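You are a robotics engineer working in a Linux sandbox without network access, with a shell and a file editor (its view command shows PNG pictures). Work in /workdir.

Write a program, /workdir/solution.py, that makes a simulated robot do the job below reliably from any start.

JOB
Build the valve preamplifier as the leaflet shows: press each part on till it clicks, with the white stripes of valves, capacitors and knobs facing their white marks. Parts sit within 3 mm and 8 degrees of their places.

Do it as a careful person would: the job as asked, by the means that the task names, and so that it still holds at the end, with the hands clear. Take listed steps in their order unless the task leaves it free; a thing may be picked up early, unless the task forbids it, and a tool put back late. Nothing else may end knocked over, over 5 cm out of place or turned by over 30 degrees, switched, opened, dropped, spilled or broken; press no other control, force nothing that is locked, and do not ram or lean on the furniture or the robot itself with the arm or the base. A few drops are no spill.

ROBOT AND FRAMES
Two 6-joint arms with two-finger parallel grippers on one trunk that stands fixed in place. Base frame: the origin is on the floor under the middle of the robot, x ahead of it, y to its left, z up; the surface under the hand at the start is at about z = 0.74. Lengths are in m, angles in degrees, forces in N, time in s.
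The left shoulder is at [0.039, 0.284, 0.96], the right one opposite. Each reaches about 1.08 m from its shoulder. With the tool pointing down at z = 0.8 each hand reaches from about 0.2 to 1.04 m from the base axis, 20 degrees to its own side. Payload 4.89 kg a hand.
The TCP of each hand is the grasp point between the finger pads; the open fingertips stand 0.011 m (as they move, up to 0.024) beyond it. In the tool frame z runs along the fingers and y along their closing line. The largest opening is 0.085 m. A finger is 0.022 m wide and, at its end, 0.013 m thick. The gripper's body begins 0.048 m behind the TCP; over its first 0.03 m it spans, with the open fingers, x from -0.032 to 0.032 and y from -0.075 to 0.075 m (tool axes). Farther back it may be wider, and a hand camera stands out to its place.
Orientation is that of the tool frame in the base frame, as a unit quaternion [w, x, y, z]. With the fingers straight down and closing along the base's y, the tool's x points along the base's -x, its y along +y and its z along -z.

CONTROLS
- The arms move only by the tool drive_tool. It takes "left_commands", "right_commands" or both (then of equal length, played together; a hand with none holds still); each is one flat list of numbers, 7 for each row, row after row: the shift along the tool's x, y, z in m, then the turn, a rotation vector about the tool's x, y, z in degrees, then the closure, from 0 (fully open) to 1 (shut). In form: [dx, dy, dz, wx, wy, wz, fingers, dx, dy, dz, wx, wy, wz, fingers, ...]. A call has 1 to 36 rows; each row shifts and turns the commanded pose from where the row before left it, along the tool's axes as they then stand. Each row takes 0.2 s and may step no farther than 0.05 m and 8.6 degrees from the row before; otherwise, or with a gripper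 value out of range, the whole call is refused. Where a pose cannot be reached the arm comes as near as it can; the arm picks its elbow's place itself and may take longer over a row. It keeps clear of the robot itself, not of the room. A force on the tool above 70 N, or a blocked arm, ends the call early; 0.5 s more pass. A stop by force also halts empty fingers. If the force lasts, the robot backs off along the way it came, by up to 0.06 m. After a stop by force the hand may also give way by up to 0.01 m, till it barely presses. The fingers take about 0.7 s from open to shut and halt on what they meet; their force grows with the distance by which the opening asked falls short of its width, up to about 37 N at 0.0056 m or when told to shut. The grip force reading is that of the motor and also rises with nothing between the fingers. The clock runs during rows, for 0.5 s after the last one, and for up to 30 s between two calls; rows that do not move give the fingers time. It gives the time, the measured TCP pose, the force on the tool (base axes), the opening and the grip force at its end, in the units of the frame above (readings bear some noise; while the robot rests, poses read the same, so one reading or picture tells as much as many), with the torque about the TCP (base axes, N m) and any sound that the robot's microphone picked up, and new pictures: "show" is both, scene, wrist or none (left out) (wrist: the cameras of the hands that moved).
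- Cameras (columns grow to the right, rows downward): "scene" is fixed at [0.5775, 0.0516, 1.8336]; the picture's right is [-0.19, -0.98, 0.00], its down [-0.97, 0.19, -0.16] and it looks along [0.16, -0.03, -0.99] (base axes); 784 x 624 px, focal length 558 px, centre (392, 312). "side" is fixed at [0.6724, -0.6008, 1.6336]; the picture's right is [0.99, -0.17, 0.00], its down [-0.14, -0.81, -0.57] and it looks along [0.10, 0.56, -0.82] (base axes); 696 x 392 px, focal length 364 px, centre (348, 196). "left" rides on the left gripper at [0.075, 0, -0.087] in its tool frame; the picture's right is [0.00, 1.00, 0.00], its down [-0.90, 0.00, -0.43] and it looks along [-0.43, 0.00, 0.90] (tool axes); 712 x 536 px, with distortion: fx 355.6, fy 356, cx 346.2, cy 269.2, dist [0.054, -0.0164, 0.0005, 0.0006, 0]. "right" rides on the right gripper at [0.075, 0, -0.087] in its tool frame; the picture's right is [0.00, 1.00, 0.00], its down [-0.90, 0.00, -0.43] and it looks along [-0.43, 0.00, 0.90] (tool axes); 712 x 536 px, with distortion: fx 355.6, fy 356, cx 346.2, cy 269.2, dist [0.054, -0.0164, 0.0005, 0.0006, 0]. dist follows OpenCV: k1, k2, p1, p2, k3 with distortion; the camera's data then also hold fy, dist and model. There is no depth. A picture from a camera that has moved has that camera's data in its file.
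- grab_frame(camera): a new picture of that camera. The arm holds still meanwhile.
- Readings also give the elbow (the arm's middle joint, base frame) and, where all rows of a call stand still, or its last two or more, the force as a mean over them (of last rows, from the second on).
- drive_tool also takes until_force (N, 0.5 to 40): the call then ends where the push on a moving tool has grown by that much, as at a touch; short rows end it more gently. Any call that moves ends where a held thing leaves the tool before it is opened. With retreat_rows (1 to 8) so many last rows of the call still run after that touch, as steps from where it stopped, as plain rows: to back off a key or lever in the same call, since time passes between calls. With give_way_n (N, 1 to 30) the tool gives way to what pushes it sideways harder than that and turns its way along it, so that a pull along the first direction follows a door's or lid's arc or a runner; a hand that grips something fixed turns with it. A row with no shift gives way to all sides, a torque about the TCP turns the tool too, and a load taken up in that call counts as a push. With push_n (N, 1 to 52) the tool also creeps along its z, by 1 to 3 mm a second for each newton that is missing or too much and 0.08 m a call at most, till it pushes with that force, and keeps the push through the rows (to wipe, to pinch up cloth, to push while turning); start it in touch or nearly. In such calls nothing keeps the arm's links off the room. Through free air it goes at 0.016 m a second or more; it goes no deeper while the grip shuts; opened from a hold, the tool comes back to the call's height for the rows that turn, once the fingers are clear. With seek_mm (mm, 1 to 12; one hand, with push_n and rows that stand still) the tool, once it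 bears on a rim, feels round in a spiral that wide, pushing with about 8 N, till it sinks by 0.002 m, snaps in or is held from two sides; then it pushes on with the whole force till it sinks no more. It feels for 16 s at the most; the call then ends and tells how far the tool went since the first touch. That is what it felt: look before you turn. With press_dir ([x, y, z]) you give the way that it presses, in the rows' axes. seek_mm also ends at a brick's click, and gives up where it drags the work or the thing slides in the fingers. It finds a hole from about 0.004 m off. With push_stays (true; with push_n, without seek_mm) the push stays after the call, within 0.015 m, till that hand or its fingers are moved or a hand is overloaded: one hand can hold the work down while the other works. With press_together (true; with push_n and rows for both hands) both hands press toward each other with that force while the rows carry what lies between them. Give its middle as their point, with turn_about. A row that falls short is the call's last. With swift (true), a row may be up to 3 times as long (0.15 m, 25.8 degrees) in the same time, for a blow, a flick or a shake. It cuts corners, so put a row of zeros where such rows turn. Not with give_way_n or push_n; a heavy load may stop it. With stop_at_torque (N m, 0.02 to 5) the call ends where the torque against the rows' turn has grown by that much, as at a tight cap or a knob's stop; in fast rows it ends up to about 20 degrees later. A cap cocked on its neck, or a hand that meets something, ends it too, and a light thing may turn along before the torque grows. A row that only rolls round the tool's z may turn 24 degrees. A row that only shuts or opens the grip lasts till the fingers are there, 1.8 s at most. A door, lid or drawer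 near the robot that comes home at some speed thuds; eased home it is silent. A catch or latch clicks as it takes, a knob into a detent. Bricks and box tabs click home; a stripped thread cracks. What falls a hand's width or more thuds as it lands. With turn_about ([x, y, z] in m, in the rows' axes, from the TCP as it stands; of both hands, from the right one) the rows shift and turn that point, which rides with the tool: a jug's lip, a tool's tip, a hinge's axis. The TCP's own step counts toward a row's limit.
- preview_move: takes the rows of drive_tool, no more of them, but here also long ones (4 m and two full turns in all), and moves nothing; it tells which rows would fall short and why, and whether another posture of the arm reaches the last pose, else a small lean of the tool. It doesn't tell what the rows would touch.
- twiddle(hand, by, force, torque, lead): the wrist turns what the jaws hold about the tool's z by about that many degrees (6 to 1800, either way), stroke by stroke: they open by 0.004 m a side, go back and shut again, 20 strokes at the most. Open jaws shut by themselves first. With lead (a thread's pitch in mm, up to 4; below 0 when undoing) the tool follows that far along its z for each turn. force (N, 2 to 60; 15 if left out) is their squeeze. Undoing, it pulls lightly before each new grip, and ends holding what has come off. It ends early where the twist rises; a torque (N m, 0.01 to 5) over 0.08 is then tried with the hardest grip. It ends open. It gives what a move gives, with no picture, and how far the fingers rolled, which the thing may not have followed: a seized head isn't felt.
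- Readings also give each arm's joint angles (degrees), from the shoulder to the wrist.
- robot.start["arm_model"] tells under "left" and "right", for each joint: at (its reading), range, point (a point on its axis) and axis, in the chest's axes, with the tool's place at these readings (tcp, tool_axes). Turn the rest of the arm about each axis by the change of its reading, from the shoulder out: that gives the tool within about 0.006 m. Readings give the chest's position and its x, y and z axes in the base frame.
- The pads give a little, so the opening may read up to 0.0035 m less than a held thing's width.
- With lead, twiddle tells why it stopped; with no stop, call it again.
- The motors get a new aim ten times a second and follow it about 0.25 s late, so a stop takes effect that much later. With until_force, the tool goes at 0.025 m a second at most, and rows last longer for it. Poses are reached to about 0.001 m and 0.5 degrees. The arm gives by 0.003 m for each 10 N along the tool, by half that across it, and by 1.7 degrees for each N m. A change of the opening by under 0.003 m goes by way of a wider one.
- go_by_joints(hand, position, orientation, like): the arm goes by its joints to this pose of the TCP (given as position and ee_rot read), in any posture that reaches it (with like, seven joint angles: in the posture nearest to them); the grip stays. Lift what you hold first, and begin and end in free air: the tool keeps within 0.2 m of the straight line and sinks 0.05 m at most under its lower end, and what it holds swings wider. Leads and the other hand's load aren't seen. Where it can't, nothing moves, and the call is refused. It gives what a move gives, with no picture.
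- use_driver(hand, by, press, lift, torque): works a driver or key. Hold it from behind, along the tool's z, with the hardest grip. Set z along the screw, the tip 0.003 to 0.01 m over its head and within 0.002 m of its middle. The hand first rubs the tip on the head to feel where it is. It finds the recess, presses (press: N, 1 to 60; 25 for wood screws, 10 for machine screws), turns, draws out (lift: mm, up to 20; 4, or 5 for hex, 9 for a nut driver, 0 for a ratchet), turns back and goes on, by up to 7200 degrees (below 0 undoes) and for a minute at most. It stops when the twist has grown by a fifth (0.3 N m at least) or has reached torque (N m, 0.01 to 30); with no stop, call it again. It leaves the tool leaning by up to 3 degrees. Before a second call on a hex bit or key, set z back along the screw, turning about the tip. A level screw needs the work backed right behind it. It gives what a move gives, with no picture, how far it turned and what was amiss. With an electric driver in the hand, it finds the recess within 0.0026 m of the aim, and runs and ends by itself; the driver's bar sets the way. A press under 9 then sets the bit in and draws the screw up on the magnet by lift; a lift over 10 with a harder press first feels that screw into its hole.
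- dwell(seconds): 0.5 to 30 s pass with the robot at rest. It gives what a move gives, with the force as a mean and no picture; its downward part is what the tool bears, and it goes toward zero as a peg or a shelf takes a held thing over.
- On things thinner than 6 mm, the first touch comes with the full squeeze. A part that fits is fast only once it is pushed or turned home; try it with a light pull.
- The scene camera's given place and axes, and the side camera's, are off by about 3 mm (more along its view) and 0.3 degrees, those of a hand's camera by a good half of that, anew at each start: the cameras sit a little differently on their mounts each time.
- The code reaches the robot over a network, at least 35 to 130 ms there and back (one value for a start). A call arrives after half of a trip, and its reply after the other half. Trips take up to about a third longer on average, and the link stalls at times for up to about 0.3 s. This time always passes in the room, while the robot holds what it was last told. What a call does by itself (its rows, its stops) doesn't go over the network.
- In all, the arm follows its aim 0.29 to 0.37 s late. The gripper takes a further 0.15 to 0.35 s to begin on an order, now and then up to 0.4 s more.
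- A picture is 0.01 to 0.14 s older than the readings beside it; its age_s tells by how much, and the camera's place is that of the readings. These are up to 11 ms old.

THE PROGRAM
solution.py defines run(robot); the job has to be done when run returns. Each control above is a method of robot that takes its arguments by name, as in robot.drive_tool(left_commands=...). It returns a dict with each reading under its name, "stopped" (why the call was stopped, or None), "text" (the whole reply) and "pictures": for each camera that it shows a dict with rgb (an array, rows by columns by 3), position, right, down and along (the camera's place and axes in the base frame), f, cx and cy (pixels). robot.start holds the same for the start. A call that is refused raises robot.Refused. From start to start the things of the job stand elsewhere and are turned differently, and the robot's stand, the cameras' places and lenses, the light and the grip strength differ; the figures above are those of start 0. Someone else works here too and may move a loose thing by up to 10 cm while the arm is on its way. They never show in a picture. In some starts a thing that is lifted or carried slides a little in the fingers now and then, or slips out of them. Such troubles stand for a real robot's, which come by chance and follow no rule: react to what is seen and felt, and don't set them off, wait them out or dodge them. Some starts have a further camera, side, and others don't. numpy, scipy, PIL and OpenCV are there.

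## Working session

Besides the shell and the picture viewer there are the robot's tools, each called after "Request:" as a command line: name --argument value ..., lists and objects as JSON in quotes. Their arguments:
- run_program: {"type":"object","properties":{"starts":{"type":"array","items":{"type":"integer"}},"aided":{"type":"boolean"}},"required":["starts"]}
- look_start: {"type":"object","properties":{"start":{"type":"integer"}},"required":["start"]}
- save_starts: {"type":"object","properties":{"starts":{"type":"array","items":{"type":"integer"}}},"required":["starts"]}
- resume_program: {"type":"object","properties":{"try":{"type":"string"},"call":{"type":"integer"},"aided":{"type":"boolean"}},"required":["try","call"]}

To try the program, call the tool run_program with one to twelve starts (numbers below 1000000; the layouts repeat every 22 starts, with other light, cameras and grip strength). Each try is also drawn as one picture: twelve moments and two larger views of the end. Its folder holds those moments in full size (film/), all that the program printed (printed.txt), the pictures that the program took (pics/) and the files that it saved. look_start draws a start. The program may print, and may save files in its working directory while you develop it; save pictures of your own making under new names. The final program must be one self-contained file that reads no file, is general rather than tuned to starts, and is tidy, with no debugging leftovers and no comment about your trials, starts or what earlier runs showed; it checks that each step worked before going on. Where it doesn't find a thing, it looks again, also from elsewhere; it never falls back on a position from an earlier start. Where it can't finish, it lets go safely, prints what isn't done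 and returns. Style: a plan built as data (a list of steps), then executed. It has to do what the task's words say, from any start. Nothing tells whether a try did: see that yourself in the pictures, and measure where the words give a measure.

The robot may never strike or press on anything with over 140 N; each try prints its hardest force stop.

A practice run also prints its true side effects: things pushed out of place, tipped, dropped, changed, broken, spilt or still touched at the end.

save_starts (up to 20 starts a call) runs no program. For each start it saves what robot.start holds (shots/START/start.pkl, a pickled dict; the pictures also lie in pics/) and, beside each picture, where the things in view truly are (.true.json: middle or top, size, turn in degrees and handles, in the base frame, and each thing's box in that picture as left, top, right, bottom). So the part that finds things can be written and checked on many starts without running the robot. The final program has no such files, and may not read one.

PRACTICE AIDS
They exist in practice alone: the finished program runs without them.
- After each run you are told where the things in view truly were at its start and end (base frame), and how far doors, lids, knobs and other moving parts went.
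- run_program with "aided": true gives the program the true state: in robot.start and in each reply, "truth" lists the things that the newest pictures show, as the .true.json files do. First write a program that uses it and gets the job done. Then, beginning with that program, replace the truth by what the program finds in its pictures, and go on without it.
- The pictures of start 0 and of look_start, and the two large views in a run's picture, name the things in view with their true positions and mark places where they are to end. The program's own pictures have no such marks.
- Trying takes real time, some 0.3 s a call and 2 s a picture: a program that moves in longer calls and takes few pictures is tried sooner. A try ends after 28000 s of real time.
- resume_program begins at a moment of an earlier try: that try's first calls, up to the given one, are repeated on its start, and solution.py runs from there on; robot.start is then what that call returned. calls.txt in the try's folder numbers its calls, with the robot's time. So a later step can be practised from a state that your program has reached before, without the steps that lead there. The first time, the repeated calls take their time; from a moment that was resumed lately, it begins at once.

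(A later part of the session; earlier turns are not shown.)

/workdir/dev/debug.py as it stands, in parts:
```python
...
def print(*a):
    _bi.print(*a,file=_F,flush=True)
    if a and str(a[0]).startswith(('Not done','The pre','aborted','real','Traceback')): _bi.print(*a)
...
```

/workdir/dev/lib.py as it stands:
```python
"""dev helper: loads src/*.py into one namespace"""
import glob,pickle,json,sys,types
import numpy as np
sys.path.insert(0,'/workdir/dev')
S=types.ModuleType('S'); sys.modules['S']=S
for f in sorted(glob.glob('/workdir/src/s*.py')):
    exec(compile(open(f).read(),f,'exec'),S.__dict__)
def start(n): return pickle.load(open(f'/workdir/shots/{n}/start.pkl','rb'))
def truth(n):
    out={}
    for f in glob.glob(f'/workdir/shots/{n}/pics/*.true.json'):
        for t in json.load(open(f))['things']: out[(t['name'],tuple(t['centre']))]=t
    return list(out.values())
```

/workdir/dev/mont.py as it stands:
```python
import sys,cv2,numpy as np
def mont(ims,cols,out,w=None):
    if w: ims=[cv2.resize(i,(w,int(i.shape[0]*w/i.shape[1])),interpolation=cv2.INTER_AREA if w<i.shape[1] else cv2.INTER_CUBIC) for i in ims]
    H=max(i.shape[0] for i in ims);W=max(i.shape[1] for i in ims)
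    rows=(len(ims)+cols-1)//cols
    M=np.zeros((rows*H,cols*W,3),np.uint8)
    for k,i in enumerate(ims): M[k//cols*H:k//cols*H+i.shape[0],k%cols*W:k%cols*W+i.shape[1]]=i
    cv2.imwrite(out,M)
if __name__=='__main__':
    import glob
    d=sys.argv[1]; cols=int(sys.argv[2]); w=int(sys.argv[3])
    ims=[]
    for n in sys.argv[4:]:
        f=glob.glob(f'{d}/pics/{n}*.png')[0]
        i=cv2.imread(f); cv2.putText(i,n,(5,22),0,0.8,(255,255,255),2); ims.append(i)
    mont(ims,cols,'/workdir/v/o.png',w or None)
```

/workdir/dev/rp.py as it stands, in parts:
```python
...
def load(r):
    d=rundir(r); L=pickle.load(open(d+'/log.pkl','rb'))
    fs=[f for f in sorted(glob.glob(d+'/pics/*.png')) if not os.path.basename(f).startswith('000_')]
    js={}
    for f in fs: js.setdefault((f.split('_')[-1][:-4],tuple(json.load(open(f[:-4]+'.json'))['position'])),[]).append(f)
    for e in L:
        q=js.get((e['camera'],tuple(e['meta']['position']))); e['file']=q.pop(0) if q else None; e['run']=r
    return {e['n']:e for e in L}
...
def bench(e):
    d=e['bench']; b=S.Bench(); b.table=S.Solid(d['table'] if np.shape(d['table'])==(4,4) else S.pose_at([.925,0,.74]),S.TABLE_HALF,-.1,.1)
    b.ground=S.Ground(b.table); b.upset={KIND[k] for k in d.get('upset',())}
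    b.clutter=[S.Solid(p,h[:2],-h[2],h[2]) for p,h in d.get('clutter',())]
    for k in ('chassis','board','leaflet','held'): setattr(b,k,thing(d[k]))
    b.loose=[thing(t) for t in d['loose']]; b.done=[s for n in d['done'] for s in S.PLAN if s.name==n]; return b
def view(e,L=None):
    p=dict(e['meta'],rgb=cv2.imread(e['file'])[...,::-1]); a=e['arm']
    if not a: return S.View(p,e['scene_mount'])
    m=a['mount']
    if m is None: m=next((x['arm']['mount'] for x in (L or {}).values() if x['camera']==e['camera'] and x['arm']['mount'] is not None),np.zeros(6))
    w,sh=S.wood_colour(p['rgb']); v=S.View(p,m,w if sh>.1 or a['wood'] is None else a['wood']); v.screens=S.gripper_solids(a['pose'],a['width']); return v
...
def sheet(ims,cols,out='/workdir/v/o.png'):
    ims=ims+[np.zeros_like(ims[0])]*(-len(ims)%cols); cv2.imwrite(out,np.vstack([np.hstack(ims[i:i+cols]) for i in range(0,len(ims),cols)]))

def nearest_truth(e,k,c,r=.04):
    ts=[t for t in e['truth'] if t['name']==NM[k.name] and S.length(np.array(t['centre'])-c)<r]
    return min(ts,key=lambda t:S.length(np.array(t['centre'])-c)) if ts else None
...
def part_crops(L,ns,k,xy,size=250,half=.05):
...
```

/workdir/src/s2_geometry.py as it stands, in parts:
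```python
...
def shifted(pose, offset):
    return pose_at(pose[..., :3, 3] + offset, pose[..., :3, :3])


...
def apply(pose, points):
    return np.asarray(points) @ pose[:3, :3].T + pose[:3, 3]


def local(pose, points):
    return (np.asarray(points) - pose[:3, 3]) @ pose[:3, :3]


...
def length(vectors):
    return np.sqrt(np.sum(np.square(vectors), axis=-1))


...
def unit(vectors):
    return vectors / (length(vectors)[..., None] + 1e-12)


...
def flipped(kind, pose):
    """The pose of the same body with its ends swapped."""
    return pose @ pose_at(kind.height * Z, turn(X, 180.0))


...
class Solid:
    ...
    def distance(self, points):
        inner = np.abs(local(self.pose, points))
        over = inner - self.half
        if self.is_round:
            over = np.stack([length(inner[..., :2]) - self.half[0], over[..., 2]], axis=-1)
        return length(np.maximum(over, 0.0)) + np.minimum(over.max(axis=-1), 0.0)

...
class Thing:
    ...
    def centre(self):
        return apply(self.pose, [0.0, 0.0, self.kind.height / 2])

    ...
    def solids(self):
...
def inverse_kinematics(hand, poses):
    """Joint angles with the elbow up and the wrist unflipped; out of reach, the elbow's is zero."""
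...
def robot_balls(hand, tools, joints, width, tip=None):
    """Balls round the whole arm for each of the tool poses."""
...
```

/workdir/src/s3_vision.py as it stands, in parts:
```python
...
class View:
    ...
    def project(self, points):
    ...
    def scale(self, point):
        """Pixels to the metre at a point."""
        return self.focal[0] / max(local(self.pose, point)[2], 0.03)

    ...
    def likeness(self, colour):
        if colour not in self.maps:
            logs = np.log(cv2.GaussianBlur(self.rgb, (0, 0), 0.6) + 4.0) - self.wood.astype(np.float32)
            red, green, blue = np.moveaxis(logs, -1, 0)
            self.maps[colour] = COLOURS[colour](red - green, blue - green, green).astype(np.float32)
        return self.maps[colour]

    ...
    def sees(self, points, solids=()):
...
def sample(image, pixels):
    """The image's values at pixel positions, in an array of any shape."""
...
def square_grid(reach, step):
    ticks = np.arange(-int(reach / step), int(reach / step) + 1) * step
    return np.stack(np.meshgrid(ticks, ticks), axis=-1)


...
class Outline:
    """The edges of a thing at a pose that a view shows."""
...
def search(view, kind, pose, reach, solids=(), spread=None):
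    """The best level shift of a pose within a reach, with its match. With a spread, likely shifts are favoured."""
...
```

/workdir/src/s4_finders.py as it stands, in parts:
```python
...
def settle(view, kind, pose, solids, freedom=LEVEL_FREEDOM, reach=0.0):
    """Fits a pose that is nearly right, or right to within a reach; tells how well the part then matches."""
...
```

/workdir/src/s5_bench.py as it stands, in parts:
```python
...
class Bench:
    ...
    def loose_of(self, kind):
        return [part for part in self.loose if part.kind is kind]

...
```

View /workdir/v/o.png

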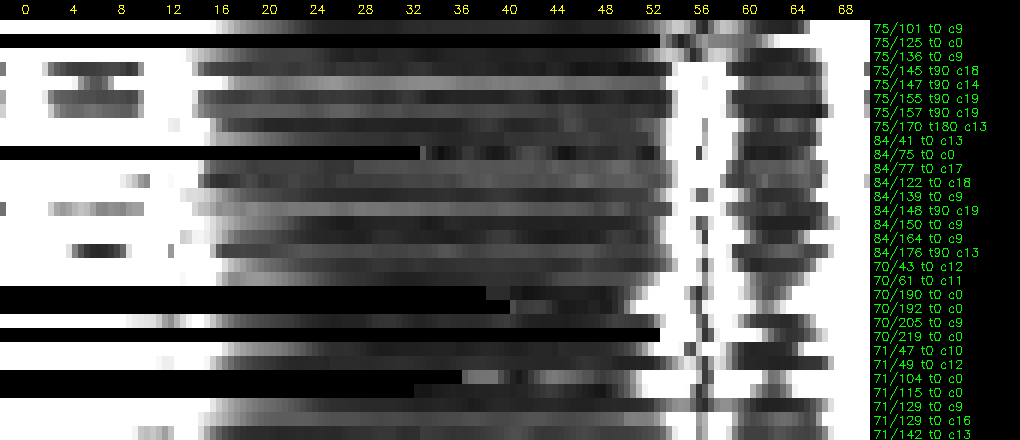

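```bash
cd /workdir && grep -n -B3 -A3 -E "tilt[0-9]+/1[5-8][0-9]" runs/*/log.txt | cut -c1-170 | head -60; echo; grep -n -A8 -E "shield V.: shield\[[^]]*\]L" runs/012_start84/log.txt runs/010*/log.txt | cut -c1-170 | head -70
```

```text
runs/010_start48/log.txt-43-212   541    seated [-1.0, -1.1, -0.5]
runs/010_start48/log.txt-44-214   544 left capacitor: capacitor[0.672, 0.065, 0.753]L left tilt 45 h 38 w 26 to [0.706, 0.206, 0.756] cost 6.0
runs/010_start48/log.txt-45-216   552 left capacitor: capacitor[0.672, 0.066, 0.753]L left tilt 30 h 42 w 26 to [0.705, 0.207, 0.756] cost 6.9
runs/010_start48/log.txt:46:229   587    lowered -0.7 err[-1.0, 0.0, -12.0] yaw-134 tilt0/179
runs/010_start48/log.txt-47-237   600 left capacitor: capacitor[0.705, 0.208, 0.777] left tilt 0 h 35 w 26 seat cost 0.1
runs/010_start48/log.txt-48-245   618    turned in hand -8.4
runs/010_start48/log.txt:49:249   627    lowered -0.5 err[0.0, 0.0, -11.0] yaw173 tilt0/180
runs/010_start48/log.txt-50-250   644     l push   F [2.6, -0.4, 5.7] w 0.0268  [-0.0021, -0.0054, 0.0]
runs/010_start48/log.txt-51-251   661     l push   F [3.3, -0.6, 9.4] w 0.0268  [-0.0016, -0.0055, 0.0]
runs/010_start48/log.txt-52-Setback: left capacitor did not click
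--
runs/012_start70/log.txt-58-259   702     l push ok snap F [0.2, -0.6, 1.0] w 0.038  [-0.002, 0.0005, -0.0116]
runs/012_start70/log.txt-59-259   702    seated [-1.9, -0.6, -0.5]
runs/012_start70/log.txt-60-261   705 left capacitor: capacitor[0.67, 0.064, 0.753]L left tilt 30 h 41 w 26 to [0.706, 0.206, 0.756] cost 6.7
runs/012_start70/log.txt:61:273   740    lowered 0.4 err[-0.0, -1.0, -11.0] yaw-127 tilt0/180
runs/012_start70/log.txt-62-279   750 left capacitor: capacitor[0.838, 0.327, 0.753]L left tilt 75 h 27 w 26 to [0.776, 0.206, 0.756] cost 8.4
runs/012_start70/log.txt-63-290   808    lowered 1.2 err[-0.0, -1.0, 1.0] yaw39 tilt0/0
runs/012_start70/log.txt-64-294   815 left capacitor: capacitor[0.777, 0.208, 0.777] left tilt 0 h 35 w 26 seat cost 0.1
--
runs/012_start75/log.txt-42-150   404    state [('r', [0.966, -0.507, 0.872], [-3.0, 77.0, 14.0, 93.0, 135.0, 88.0], 0.0)]
runs/012_start75/log.txt-43-153   410   seen +shield[0.936, -0.536, 0.774]
runs/012_start75/log.txt-44-155   417 shield V3: shield[0.955, -0.534, 0.762]L right tilt 45 h 60 w 44 to [0.678, 0.385, 0.74] cost 5.6
runs/012_start75/log.txt:45:165   444    lowered 1.3 err[-2.0, -1.0, -0.0] yaw-140 tilt0/176
runs/012_start75/log.txt-46-167   447 shield V3: shield[0.678, 0.386, 0.774] left tilt 30 h 73 w 44 seat cost 0.7
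runs/012_start75/log.txt-47-176   472    chassis [1.1, 1.9] -0.33 n 22
runs/012_start75/log.txt:48:178   478    lowered 12.2 err[0.0, -0.0, 0.0] yaw-141 tilt0/180
runs/012_start75/log.txt-49-179   496     l push   F [-11.2, -1.9, 6.4] w 0.0427  [0.0012, -0.0005, -0.0014]
runs/012_start75/log.txt-50-183   502    lowered -1.1 notruth
runs/012_start75/log.txt-51-184   519     l push   F [5.9, 12.6, 7.4] w 0.0427  [-0.0037, -0.0021, -0.0019]

runs/012_start84/log.txt:42:174   506 shield V3: shield[0.767, -0.414, 0.762]L right tilt 45 h 71 w 44 seat cost 1.2
runs/012_start84/log.txt-43-185   534     r   the force on the tool changed by as much as was asked snap F [-3.6, 1.7, -0.6] w 0.0441
runs/012_start84/log.txt-44-185   534    lowered -0.7 err[-0.0, -0.0, 1.0] yaw-55 tilt0/0
runs/012_start84/log.txt-45-185   534    seated [-0.6, 1.4, -0.6]
runs/012_start84/log.txt-46-187   537 transformer INPUT: green transformer[0.929, 0.148, 0.785] left tilt 60 h 41 w 37 seat cost 1.8
runs/012_start84/log.txt-47-196   559    chassis [-0.4, 4.2] -0.72 n 18
runs/012_start84/log.txt-48-202   569    lowered 8.8 err[0.0, 1.0, 0.0] yaw179 tilt0/0
runs/012_start84/log.txt-49-203   572     l push ok snap F [-0.5, -1.1, 1.4] w 0.038  [0.0004, 0.0003, -0.0075]
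runs/012_start84/log.txt-50-203   572    seated [-0.2, -0.8, -0.3]
--
runs/010_start55/log.txt:51:228   611 shield V3: shield[0.938, -0.378, 0.762]L right tilt 90 h 54 w 44 to [0.647, -0.431, 0.762]L cost 8.1
runs/010_start55/log.txt-52-239   644    lowered -0.1 err[-0.0, -1.0, -0.0] yaw29 tilt90/90
runs/010_start55/log.txt:53:241   647 shield V3: shield[0.68, -0.44, 0.762]L right tilt 30 h 61 w 44 seat cost 0.8
runs/010_start55/log.txt-54-249   665     r   the held thing left the tool thud F [-1.4, -1.1, -0.6] w 0.0001
runs/010_start55/log.txt-55-Setback: the right arm was stopped on its way
runs/010_start55/log.txt-56-249   665    state [('r', [0.784, -0.356, 0.888], [-9.0, 55.0, 43.0, 68.0, 79.0, -23.0], 0.0001)]
runs/010_start55/log.txt-57-252   670   seen +shield[0.765, -0.405, 0.774]
runs/010_start55/log.txt-58-254   677 shield V3: shield[0.766, -0.405, 0.774] right tilt 0 h 62 w 44 seat cost 0.1
runs/010_start55/log.txt-59-Setback: the fingers did not close on the shield
runs/010_start55/log.txt-60-260   694    state [('r', [0.767, -0.405, 0.806], [-10.0, 41.0, 86.0, 127.0, 90.0, 5.0], 0.0528)]
runs/010_start55/log.txt-61-263   700   seen -shield[0.766, -0.405, 0.774] +shield[0.75, -0.44, 0.774]
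```

```bash
cd /workdir && sed -n '/^167 /,/^20[0-3] .*state/p' runs/012_start75/log.txt | cut -c1-170; python3 - <<'E'
import json,glob
f=glob.glob('/workdir/shots/0/pics/*scene*.true.json') or glob.glob('/workdir/shots/0/**/*.true.json',recursive=True)
d=json.load(open(f[0])); 
d=d if isinstance(d,list) else d.get('things',d)
for t in d:
    if 'shield' in str(t.get('name')): print(t); break
E
```

```text
167   447 shield V3: shield[0.678, 0.386, 0.774] left tilt 30 h 73 w 44 seat cost 0.7
176   472    chassis [1.1, 1.9] -0.33 n 22
178   478    lowered 12.2 err[0.0, -0.0, 0.0] yaw-141 tilt0/180
179   496     l push   F [-11.2, -1.9, 6.4] w 0.0427  [0.0012, -0.0005, -0.0014]
183   502    lowered -1.1 notruth
184   519     l push   F [5.9, 12.6, 7.4] w 0.0427  [-0.0037, -0.0021, -0.0019]
191   527    lowered 11.4 notruth
192   536     l push ok  F [-0.6, 0.2, -0.1] w 0.0427  [0.001, -0.004, -0.0166]
193   546     l push ok  F [0.2, 0.8, 0.9] w 0.0427  [0.0002, 0.0005, -0.013]
196   555     l push ok  F [0.0, 0.3, 1.1] w 0.0428  [-0.0003, 0.0003, 0.0]
199   566     l push ok  F [1.5, -2.4, 0.7] w 0.0426  [0.0013, -0.0006, -0.0064]
Setback: shield V3 did not click
199   566    state [('l', [0.911, -0.08, 0.844], [23.0, 69.0, 36.0, 135.0, 93.0, 7.0], 0.0426)]
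200   568     l   the held thing left the tool  F [-0.5, 0.8, -0.4] w 0.0002
204   581    chassis [-0.7, -2.5] 0.34 n 38
Setback: no shield is to be found
233   651    state []
233   651 transformer INPUT: green transformer[0.832, 0.147, 0.785] left tilt 0 h 45 w 37 seat cost 0.2
243   684    lowered 10.4 err[-1.0, -0.0, -0.0] yaw-180 tilt0/0
244   689     l push ok snap F [-0.6, -0.2, -0.5] w 0.0381  [-0.0007, 0.0004, -0.0105]
244   689    seated [-1.1, 0.5, -0.2]
246   693 transformer OUTPUT: yellow transformer[0.729, 0.28, 0.78] left tilt 0 h 45 w 37 to [0.688, 0.255, 0.751] cost 3.9
258   722    lowered -0.2 err[2.0, 2.0, -0.0] yaw-180 tilt0/0
260   725 transformer OUTPUT: yellow transformer[0.687, 0.255, 0.78] right tilt 30 h 59 w 37 seat cost 0.8
272   756    lowered 9.7 err[1.0, 0.0, -1.0] yaw180 tilt0/0
273   760     r push ok snap F [-0.6, 1.3, 0.2] w 0.0379  [-0.0002, 0.0002, -0.0069]
273   760    seated [0.2, 2.0, -0.6]
275   763 left capacitor: capacitor[0.616, -0.055, 0.753]L right tilt 45 h 38 w 26 to [0.683, 0.134, 0.756] cost 6.2
285   790    lowered 0.2 err[-0.0, -0.0, -0.0] yaw7 tilt0/0
287   793 left capacitor: capacitor[0.681, 0.134, 0.777] right tilt 0 h 35 w 26 seat cost 0.2
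289   799 left capacitor: capacitor[0.68, 0.133, 0.777] right tilt 0 h 35 w 26 seat cost 0.1
301   826    lowered 8.7 err[-0.0, -1.0, -0.0] yaw-1 tilt0/1
302   830     r push ok snap F [-0.4, -1.1, 1.3] w 0.0268  [-0.0005, -0.0002, -0.0056]
302   830    seated [-0.3, 0.9, -0.4]
304   833 right capacitor: capacitor[1.014, 0.151, 0.753]L left tilt 90 h 15 w 53 to [0.808, 0.32, 0.753]L cost 19.2
315   891    lowered -0.1 err[0.0, 1.0, -1.0] yaw-91 tilt90/90
324   915 right capacitor: capacitor[0.786, 0.315, 0.753]L left tilt 45 h 38 w 26 to [0.682, 0.134, 0.756] cost 6.2
334   948    lowered -0.0 err[-0.0, -0.0, -0.0] yaw-5 tilt0/0
336   951 right capacitor: capacitor[0.681, 0.133, 0.777] right tilt 30 h 33 w 26 seat cost 0.4
347   982    lowered 10.2 err[-0.0, -2.0, 0.0] yaw0 tilt0/0
348   986     r push ok snap F [-0.9, -0.1, 1.6] w 0.0266  [-0.0005, -0.0005, -0.0057]
348   986    seated [-0.8, 0.0, -0.7]
350   989 knob BASS: red knob[0.748, -0.334, 0.75] right tilt 0 h 32 w 26 seat cost 0.6
360  1019    lowered 12.8 err[1.0, 0.0, 1.0] yaw-1 tilt0/0
361  1022     r push ok snap F [1.1, -0.3, 0.0] w 0.0255  [-0.0002, 0.0007, -0.0123]
361  1022    seated [0.2, 1.8, -0.5]
363  1025 knob TREBLE: red knob[0.683, -0.303, 0.75] right tilt 0 h 32 w 26 seat cost 0.6
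375  1053    lowered 10.8 err[-1.0, -0.0, -1.0] yaw-1 tilt0/0
376  1057     r push ok snap F [0.3, 1.2, 1.0] w 0.0261  [0.0001, 0.0003, -0.0026]
376  1057    seated [-0.6, 0.4, -2.8]
378  1060 knob GAIN: black knob[0.948, -0.403, 0.75] right tilt 0 h 32 w 34 seat cost 0.5
390  1086    lowered 10.7 err[0.0, 0.0, -0.0] yaw-1 tilt0/1
391  1089     r push ok snap F [-0.7, 0.8, 2.0] w 0.0337  [0.0003, 0.0, -0.0016]
391  1089    seated [0.7, 0.5, -1.5]
393  1093 knob LEVEL: black knob[0.801, -0.548, 0.75] right tilt 15 h 31 w 34 seat cost 1.2
405  1120     r   the force on the tool changed by as much as was asked snap F [-1.9, 1.5, -0.7] w 0.0337
405  1120    lowered -1.0 err[-0.0, -0.0, -1.0] yaw1 tilt0/0
405  1120    seated [-0.1, 0.9, -1.0]
Not done: shield V3
real 1599 in robot calls 1209 pictures 88
{'name': 'valve shield', 'centre': [0.959, -0.129, 0.774], 'size': [0.044, 0.043, 0.068], 'yaw': 29.0, 'tilt': 0, 'foot_top_z': [0.74, 0.808], 'box': [432, 179, 457, 212]}
```

```bash
cd /workdir && sed -n '/^214 /,/^27[0-9] /p' runs/012_start86/log.txt | cut -c1-150 | head -24; sed -n '/^ 45 .*valve V2/,+4p' runs/012_start72/log.txt | cut -c1-150;  dev/dv <<'E'
from rp import *
L=load((12,86)); ims=part_crops(L,[n for n in L if n<262],S.CAPACITOR,np.array([.68,.416]),240,.06)[:6]
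L=load((12,70)); ims+=part_crops(L,[n for n in L if n<266],S.CAPACITOR,np.array([.67,.064]),240,.05)[:6]
L=load((12,72)); ims+=part_crops(L,[n for n in L if n<62],S.VALVE,np.array([.997,.002]),240,.07)[:6]
sheet(ims,6)
E
```

```text
214   582 right capacitor: capacitor[0.686, 0.418, 0.753]L left tilt 45 h 38 w 26 to [0.737, 0.359, 0.756] cost 7.8
Setback: the fingers met something on the way down to the capacitor
217   592    state [('l', [0.702, 0.421, 0.776], [-12.0, 60.0, 54.0, 69.0, 90.0, 0.0], 0.0354)]
224   608 right capacitor: capacitor[0.686, 0.417, 0.753]L left tilt 45 h 38 w 26 to [0.737, 0.359, 0.756] cost 7.8
Setback: the fingers met something on the way down to the capacitor
227   619    state [('l', [0.702, 0.421, 0.775], [-12.0, 60.0, 54.0, 69.0, 90.0, 0.0], 0.0355)]
234   633 right capacitor: capacitor[0.686, 0.418, 0.753]L left tilt 45 h 38 w 26 to [0.737, 0.359, 0.756] cost 7.8
Setback: the fingers met something on the way down to the capacitor
237   644    state [('l', [0.701, 0.42, 0.775], [-12.0, 60.0, 54.0, 69.0, 90.0, 1.0], 0.0348)]
244   660 right capacitor: capacitor[0.686, 0.418, 0.753]L left tilt 45 h 38 w 26 to [0.737, 0.359, 0.756] cost 7.8
Setback: the fingers met something on the way down to the capacitor
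247   671    state [('l', [0.701, 0.421, 0.774], [-12.0, 60.0, 54.0, 68.0, 90.0, 0.0], 0.0354)]
254   686 right capacitor: capacitor[0.686, 0.418, 0.753]L left tilt 45 h 38 w 26 to [0.737, 0.359, 0.756] cost 7.8
264   712    lowered 1.4 err[-0.0, -1.0, 2.0] yaw-10 tilt0/1
268   719 right capacitor: capacitor[0.737, 0.36, 0.777] left tilt 15 h 34 w 26 seat cost 0.2
281   748    lowered 8.6 err[1.0, -1.0, -0.0] yaw-1 tilt0/1
282   752     l push ok snap F [0.6, 0.2, 0.6] w 0.0265  [-0.0002, -0.0002, -0.0058]
282   752    seated [-0.4, -0.9, -0.4]
284   754 knob BASS: red knob[0.673, 0.048, 0.75] left tilt 0 h 32 w 26 seat cost 0.5
286   761 knob BASS: red knob[0.673, 0.047, 0.75] left tilt 0 h 32 w 26 seat cost 0.5
296   788    lowered 11.2 err[-0.0, -0.0, -1.0] yaw-1 tilt0/0
297   792     l push ok snap F [-0.7, -1.3, 1.2] w 0.0262  [-0.0015, -0.0003, -0.0117]
297   792    seated [-1.8, -0.6, -1.1]
299   795 knob TREBLE: red knob[0.758, -0.256, 0.75] right tilt 0 h 32 w 26 seat cost 0.4
 45   132 valve V2: valve[0.996, 0.003, 0.786] right tilt 30 h 49 w 30 to [0.743, -0.445, 0.751] cost 4.7
Setback: the fingers met something on the way down to the valve
 48   151    state [('r', [0.992, 0.002, 0.804], [16.0, 80.0, 20.0, 130.0, 86.0, -8.0], 0.0389)]
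 55   172 valve V2: valve[0.997, 0.003, 0.786] right tilt 45 h 48 w 30 to [0.743, -0.445, 0.751] cost 4.7
 68   208    lowered 2.5 err[2.0, -3.0, 2.0] yaw-86 tilt0/0
18 inspect d 0.23 top True face False axis [0.98 0.2  0.  ] err [0.0, 1.0, -1.0] (104.0, 90)
22 inspect d 0.25 top True face False axis [0.98 0.22 0.  ] err [1.0, 0.0, -1.0] (104.0, 90)
24 inspect d 0.25 top True face False axis [0.97 0.25 0.  ] err [1.0, 0.0, -1.0] (104.0, 90)
30 inspect d 0.29 top True face False axis [0.97 0.25 0.  ] err [2.0, 0.0, -1.0] (104.0, 90)
91 pick d 0.21 top True face False axis [0.97 0.23 0.  ] err [1.0, 0.0, -1.0] (104.0, 90)
161 pick d 0.32 top True face False axis [0.97 0.23 0.  ] err [1.0, 1.0, -1.0] (104.0, 90)
197 deliver d 0.28 top True face False axis [0.97 0.23 0.  ] err [2.0, 1.0, -1.0] (104.0, 90)
203 pick d 0.24 top True face False axis [0.97 0.23 0.  ] err [1.0, 1.0, -1.0] (104.0, 90)
216 pick d 0.23 top True face False axis [0.97 0.23 0.  ] err [1.0, 1.0, -1.0] (104.0, 90)
222 inspect d 0.21 top True face False axis [0.97 0.23 0.  ] err [3.0, 1.0, -1.0] (104.0, 90)
224 inspect d 0.21 top True face False axis [0.98 0.22 0.  ] err [2.0, 0.0, -1.0] (104.0, 90)
226 pick d 0.23 top True face False axis [0.97 0.23 0.  ] err [1.0, 0.0, -1.0] (104.0, 90)
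232 inspect d 0.21 top True face False axis [0.97 0.23 0.  ] err [3.0, 1.0, -1.0] (104.0, 90)
234 inspect d 0.21 top True face False axis [0.98 0.21 0.  ] err [2.0, 1.0, -1.0] (104.0, 90)
236 pick d 0.24 top True face False axis [0.97 0.23 0.  ] err [1.0, 0.0, -1.0] (104.0, 90)
242 inspect d 0.21 top True face False axis [0.97 0.23 0.  ] err [3.0, 1.0, -1.0] (104.0, 90)
244 inspect d 0.21 top True face False axis [0.98 0.22 0.  ] err [2.0, 0.0, -1.0] (104.0, 90)
246 pick d 0.24 top True face False axis [0.98 0.22 0.  ] err [1.0, 0.0, -1.0] (104.0, 90)
252 inspect d 0.21 top True face False axis [0.97 0.23 0.  ] err [3.0, 1.0, -1.0] (104.0, 90)
254 inspect d 0.21 top True face False axis [0.97 0.23 0.  ] err [1.0, 1.0, -1.0] (104.0, 90)
256 pick d 0.24 top True face False axis [0.97 0.23 0.  ] err [1.0, 1.0, -1.0] (104.0, 90)
7 look_down_on d 0.30 top True face False axis [-0.6 -0.8 -0. ] err [5.0, 10.0, -1.0] (143.0, 90)
12 look_down_on d 0.33 top True face False axis [-0.6 -0.8 -0. ] err [6.0, 9.0, -1.0] (143.0, 90)
28 inspect d 0.21 top True face False axis [-0.6 -0.8 -0. ] err [7.0, 9.0, -1.0] (143.0, 90)
30 inspect d 0.25 top True face False axis [-0.6 -0.8 -0. ] err [8.0, 9.0, -1.0] (143.0, 90)
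32 inspect d 0.25 top True face False axis [-0.6 -0.8 -0. ] err [8.0, 9.0, -1.0] (143.0, 90)
61 pick d 0.27 top True face False axis [-0.6 -0.8 -0. ] err [7.0, 10.0, -1.0] (143.0, 90)
145 look_down_on d 0.30 top True face False axis [-0.6 -0.8 -0. ] err [6.0, 9.0, -1.0] (143.0, 90)
192 pick d 0.32 top True face False axis [-0.6 -0.8 -0. ] err [7.0, 9.0, -1.0] (143.0, 90)
240 deliver d 0.33 top True face False axis [-0.6 -0.8 -0. ] err [6.0, 9.0, -1.0] (143.0, 90)
263 pick d 0.23 top True face False axis [-0.59 -0.8  -0.  ] err [7.0, 8.0, -1.0] (143.0, 90)
5 look_down_on d 0.25 top True face False axis [0. 0. 1.] err [1.0, 1.0, 0.0] (-126.0, 0)
7 look_down_on d 0.32 top False face False axis [0. 0. 1.] err [-1.0, 1.0, 0.0] (-126.0, 0)
9 look_down_on d 0.32 top False face False axis [0. 0. 1.] err [3.0, 2.0, 0.0] (-126.0, 0)
12 look_down_on d 0.31 top True face False axis [0. 0. 1.] err [0.0, 1.0, 0.0] (-126.0, 0)
14 look_down_on d 0.32 top True face False axis [0. 0. 1.] err [-1.0, 1.0, 0.0] (-126.0, 0)
16 look_down_on d 0.31 top True face False axis [0. 0. 1.] err [-0.0, 1.0, 0.0] (-126.0, 0)
32 inspect d 0.21 top True face True axis [0. 0. 1.] err [0.0, 2.0, 0.0] (-126.0, 0)
34 inspect d 0.20 top True face True axis [0. 0. 1.] err [-1.0, 1.0, 0.0] (-126.0, 0)
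47 pick d 0.19 top True face True axis [0. 0. 1.] err [-1.0, 1.0, 0.0] (-126.0, 0)
53 inspect d 0.21 top True face False axis [0. 0. 1.] err [-0.0, 1.0, 0.0] (-126.0, 0)
55 inspect d 0.21 top True face False axis [0. 0. 1.] err [-0.0, 1.0, 0.0] (-126.0, 0)
57 pick d 0.23 top True face False axis [0. 0. 1.] err [-1.0, 1.0, 0.0] (-126.0, 0)
```

View /workdir/v/o.png

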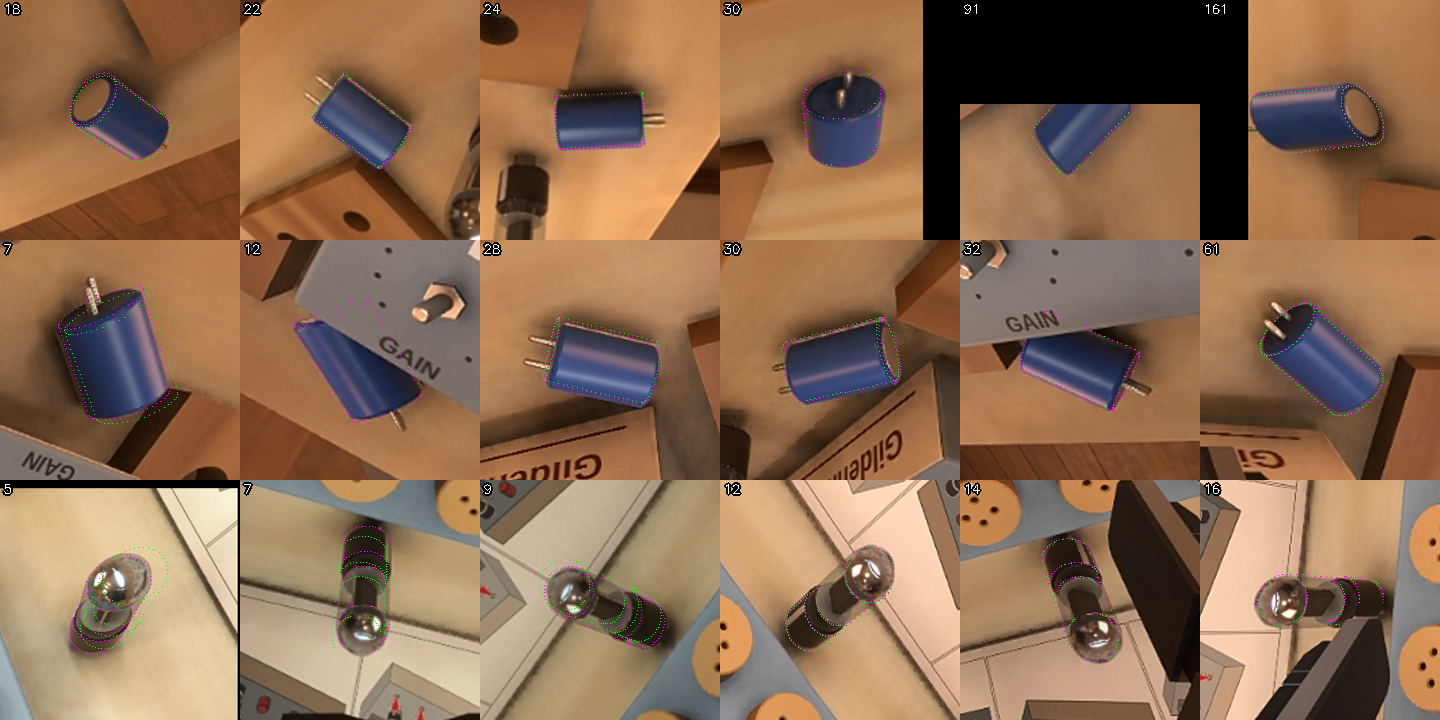

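```bash
cd /workdir && dev/dv <<'E'
from rp import *
for st,n,stopz,hand in ((86,216,.776,'left'),(86,246,.774,'left'),(72,47,.804,'right')):
    L=load((12,st)); e=L[n]; b=bench(e); a=e['arm']; hover=a['pose']
    print(st,'hover',hover[:3,3].round(4),'goal z %.4f'%(hover[2,3]-.1),'x',hover[:3,0].round(2),'z',hover[:3,2].round(2))
    T=S.shifted(hover,(stopz-hover[2,3])*S.Z); j=S.inverse_kinematics(hand,T[None]); c,r=S.robot_balls(hand,T[None],j,a['width']); c=c[0]
    for name,sol in [('table',None),('board',b.board.solids()),('chassis',b.chassis.solids()),('leaflet',b.leaflet.solids())]+[(p.kind.name,p.solids()) for p in b.loose]+[('clutter',b.clutter)]:
        d=(c[:,2]-r-S.TABLE) if sol is None else np.min([s.distance(c)-r for s in sol],0)
        i=d.argmin()
        if d[i]<.03: print('  ',name,'%.1f'%(1000*d[i]),'ball',(1000*S.local(T,c[i])).round(),r[i])
    print('  ',[(t['name'],t['centre'],t['yaw']) for t in e['truth'] if t['name'] in('valve board',)],b.board.centre.round(3))
E
grep -n "^ *21[4-8] \|^ *4[5-9] " runs/012_start86/calls.txt runs/012_start72/calls.txt | cut -c1-260 | head; ls runs/012_start86
```

```text
86 hover [0.7021 0.422  0.8696] goal z 0.7696 x [-0.69 -0.16  0.71] z [-0.69 -0.16 -0.71]
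   table 12.0 ball [-11.  24.  23.] 0.0
   board 3.6 ball [ -7. -32.  17.] 0.0
   capacitor 4.3 ball [-11.  18.  23.] 0.0
   [('valve board', [0.841, 0.32, 0.748], -92.0)] [0.841 0.32  0.748]
86 hover [0.7025 0.4204 0.87  ] goal z 0.7700 x [-0.69 -0.15  0.71] z [-0.69 -0.15 -0.71]
   table 10.0 ball [-11. -24.  23.] 0.0
   board 2.4 ball [ -7. -32.  17.] 0.0
   capacitor 3.6 ball [-4. 18. 23.] 0.0
   [('valve board', [0.841, 0.32, 0.748], -92.0)] [0.841 0.32  0.748]
72 hover [0.9915 0.001  0.8986] goal z 0.7986 x [-0.78 -0.36 -0.5 ] z [ 0.46  0.21 -0.87]
   chassis 19.9 ball [  82.   -0. -101.] 0.023
   valve 4.3 ball [-11. -20.  -7.] 0.0
   [] [0.861 0.221 0.748]
runs/012_start86/calls.txt:45:45 131.6 s grab_frame
runs/012_start86/calls.txt:46:46 165.6 s drive_tool
runs/012_start86/calls.txt:47:47 170.6 s drive_tool
runs/012_start86/calls.txt:48:48 170.6 s grab_frame
runs/012_start86/calls.txt:49:49 172.4 s drive_tool
runs/012_start86/calls.txt:214:214 582.5 s drive_tool
runs/012_start86/calls.txt:215:215 586.9 s drive_tool
runs/012_start86/calls.txt:216:216 587.0 s grab_frame
runs/012_start86/calls.txt:217:217 592.3 s drive_tool
runs/012_start86/calls.txt:218:218 593.9 s drive_tool
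calls.txt
film
film.png
log.pkl
log.txt
pics
printed.txt
solution.py
```

```bash
cd /workdir && cat > /tmp/c.py <<'E'
from rp import *
import sys
k=S.CAPACITOR; out=[]
def feats(v,pose,sol):
    r={}
    for name,height,normal in (('top',k.height,S.Z),('bot',0.,-S.Z)):
        pts=S.apply(pose,height*S.Z+np.pad(S.square_grid(0.007,0.00175).reshape(-1,2),((0,0),(0,1))))
        seen=v.sees(pts,sol); facing=S.unit(S.local(pose,v.eye)-height*S.Z)@normal
        if seen.mean()>.6 and facing>max(.3,450/v.scale(pts[0])):
            px=v.project(pts[seen]); lg=np.log(S.sample(v.rgb,px)+4)-v.wood
            r[name]=(S.sample(v.likeness('blue'),px).mean(),np.median(lg[:,0]),np.median(lg[:,2]-lg[:,0]),facing)
    return r
for run in glob.glob('/workdir/runs/01[02]_*'):
    key=(int(run.split('/')[-1][:3]),int(run.split('start')[-1])); L=load(key)
    for n,e in L.items():
        if e['camera']=='scene' or not e['file']: continue
        b=bench(e); v=None
        for p in b.loose_of(k):
            if S.length(p.centre-e['meta']['position'])>.31 or p.seen_from>.3: continue
            t=nearest_truth(e,k,p.centre,.02)
            if not t: continue
            off=(np.array(t['centre'])-p.centre)@p.pose[:3,2]
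            if not .003<abs(off)<.008: continue
            v=v or view(e,L); sol=b.solids(p,b.board)
            if S.Outline(v,k,p.pose,sol).share<.55: continue
            pose=p.pose if off<0 else S.flipped(k,p.pose)
            pose=S.settle(v,k,S.search(v,k,pose,.004,sol)[1],sol)[1]
            for name,f in feats(v,pose,sol).items(): out.append((name,key,n,*f))
pickle.dump(out,open('/tmp/capends.pkl','wb'))
for name in('top','bot'):
    A=np.array([o[3:] for o in out if o[0]==name]); print(name,len(A)); 
    for i,l in enumerate(('blue','red light','blue-red','facing')): print('  ',l,np.percentile(A[:,i],[0,1,5,50,95,99,100]).round(2))
E
time dev/dv /tmp/c.py
```

```text
top 145
   blue [0.   0.   0.   0.01 0.14 0.28 0.33]
   red light [-1.04 -0.75 -0.7  -0.15  0.33  0.37  0.4 ]
   blue-red [-1.17 -0.49 -0.27  0.08  0.72  0.75  0.77]
   facing [0.31 0.32 0.34 0.67 1.   1.   1.  ]
bot 67
   blue [0.04 0.05 0.2  0.81 0.97 0.97 0.98]
   red light [-1.75 -1.71 -1.67 -1.36 -0.86 -0.7  -0.63]
   blue-red [0.36 0.36 0.46 0.92 1.49 1.51 1.52]
   facing [0.31 0.31 0.32 0.6  0.97 0.99 0.99]
real	1m12.547s
user	1m3.502s
sys	0m6.902s
```

```bash
cd /workdir && dev/dv <<'E'
import pickle,numpy as np
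out=pickle.load(open('/tmp/capends.pkl','rb'))
f=lambda o:o[3]-.5*o[4]
for name,sg in(('top',-1),('bot',1)):
    print(name,[(o[1],o[2],*np.round(o[3:],2).tolist(),round(float(f(o)),2)) for o in sorted([o for o in out if o[0]==name],key=lambda o:sg*f(o))[:7]])
E
```

```text
top [((10, 49), 277, 0.22, -1.04, -0.08, 0.58, 0.74), ((10, 45), 48, 0.08, -0.71, -0.2, 0.33, 0.43), ((10, 53), 181, 0.01, -0.75, -0.49, 0.66, 0.39), ((10, 50), 210, 0.01, -0.75, -0.26, 0.67, 0.39), ((12, 75), 277, 0.01, -0.73, -0.48, 0.66, 0.38), ((12, 72), 219, 0.01, -0.71, -0.28, 0.66, 0.37), ((12, 72), 247, 0.01, -0.71, -0.28, 0.66, 0.37)]
bot [((12, 70), 145, 0.04, -1.18, 0.4, 0.33, 0.64), ((10, 49), 206, 0.16, -1.08, 0.36, 0.31, 0.7), ((10, 45), 77, 0.06, -1.3, 0.42, 0.31, 0.71), ((10, 49), 237, 0.19, -1.06, 0.36, 0.31, 0.72), ((10, 45), 39, 0.21, -1.2, 0.54, 0.38, 0.81), ((10, 46), 147, 0.35, -1.1, 0.58, 0.33, 0.9), ((12, 78), 43, 0.53, -1.06, 0.7, 0.35, 1.06)]
```

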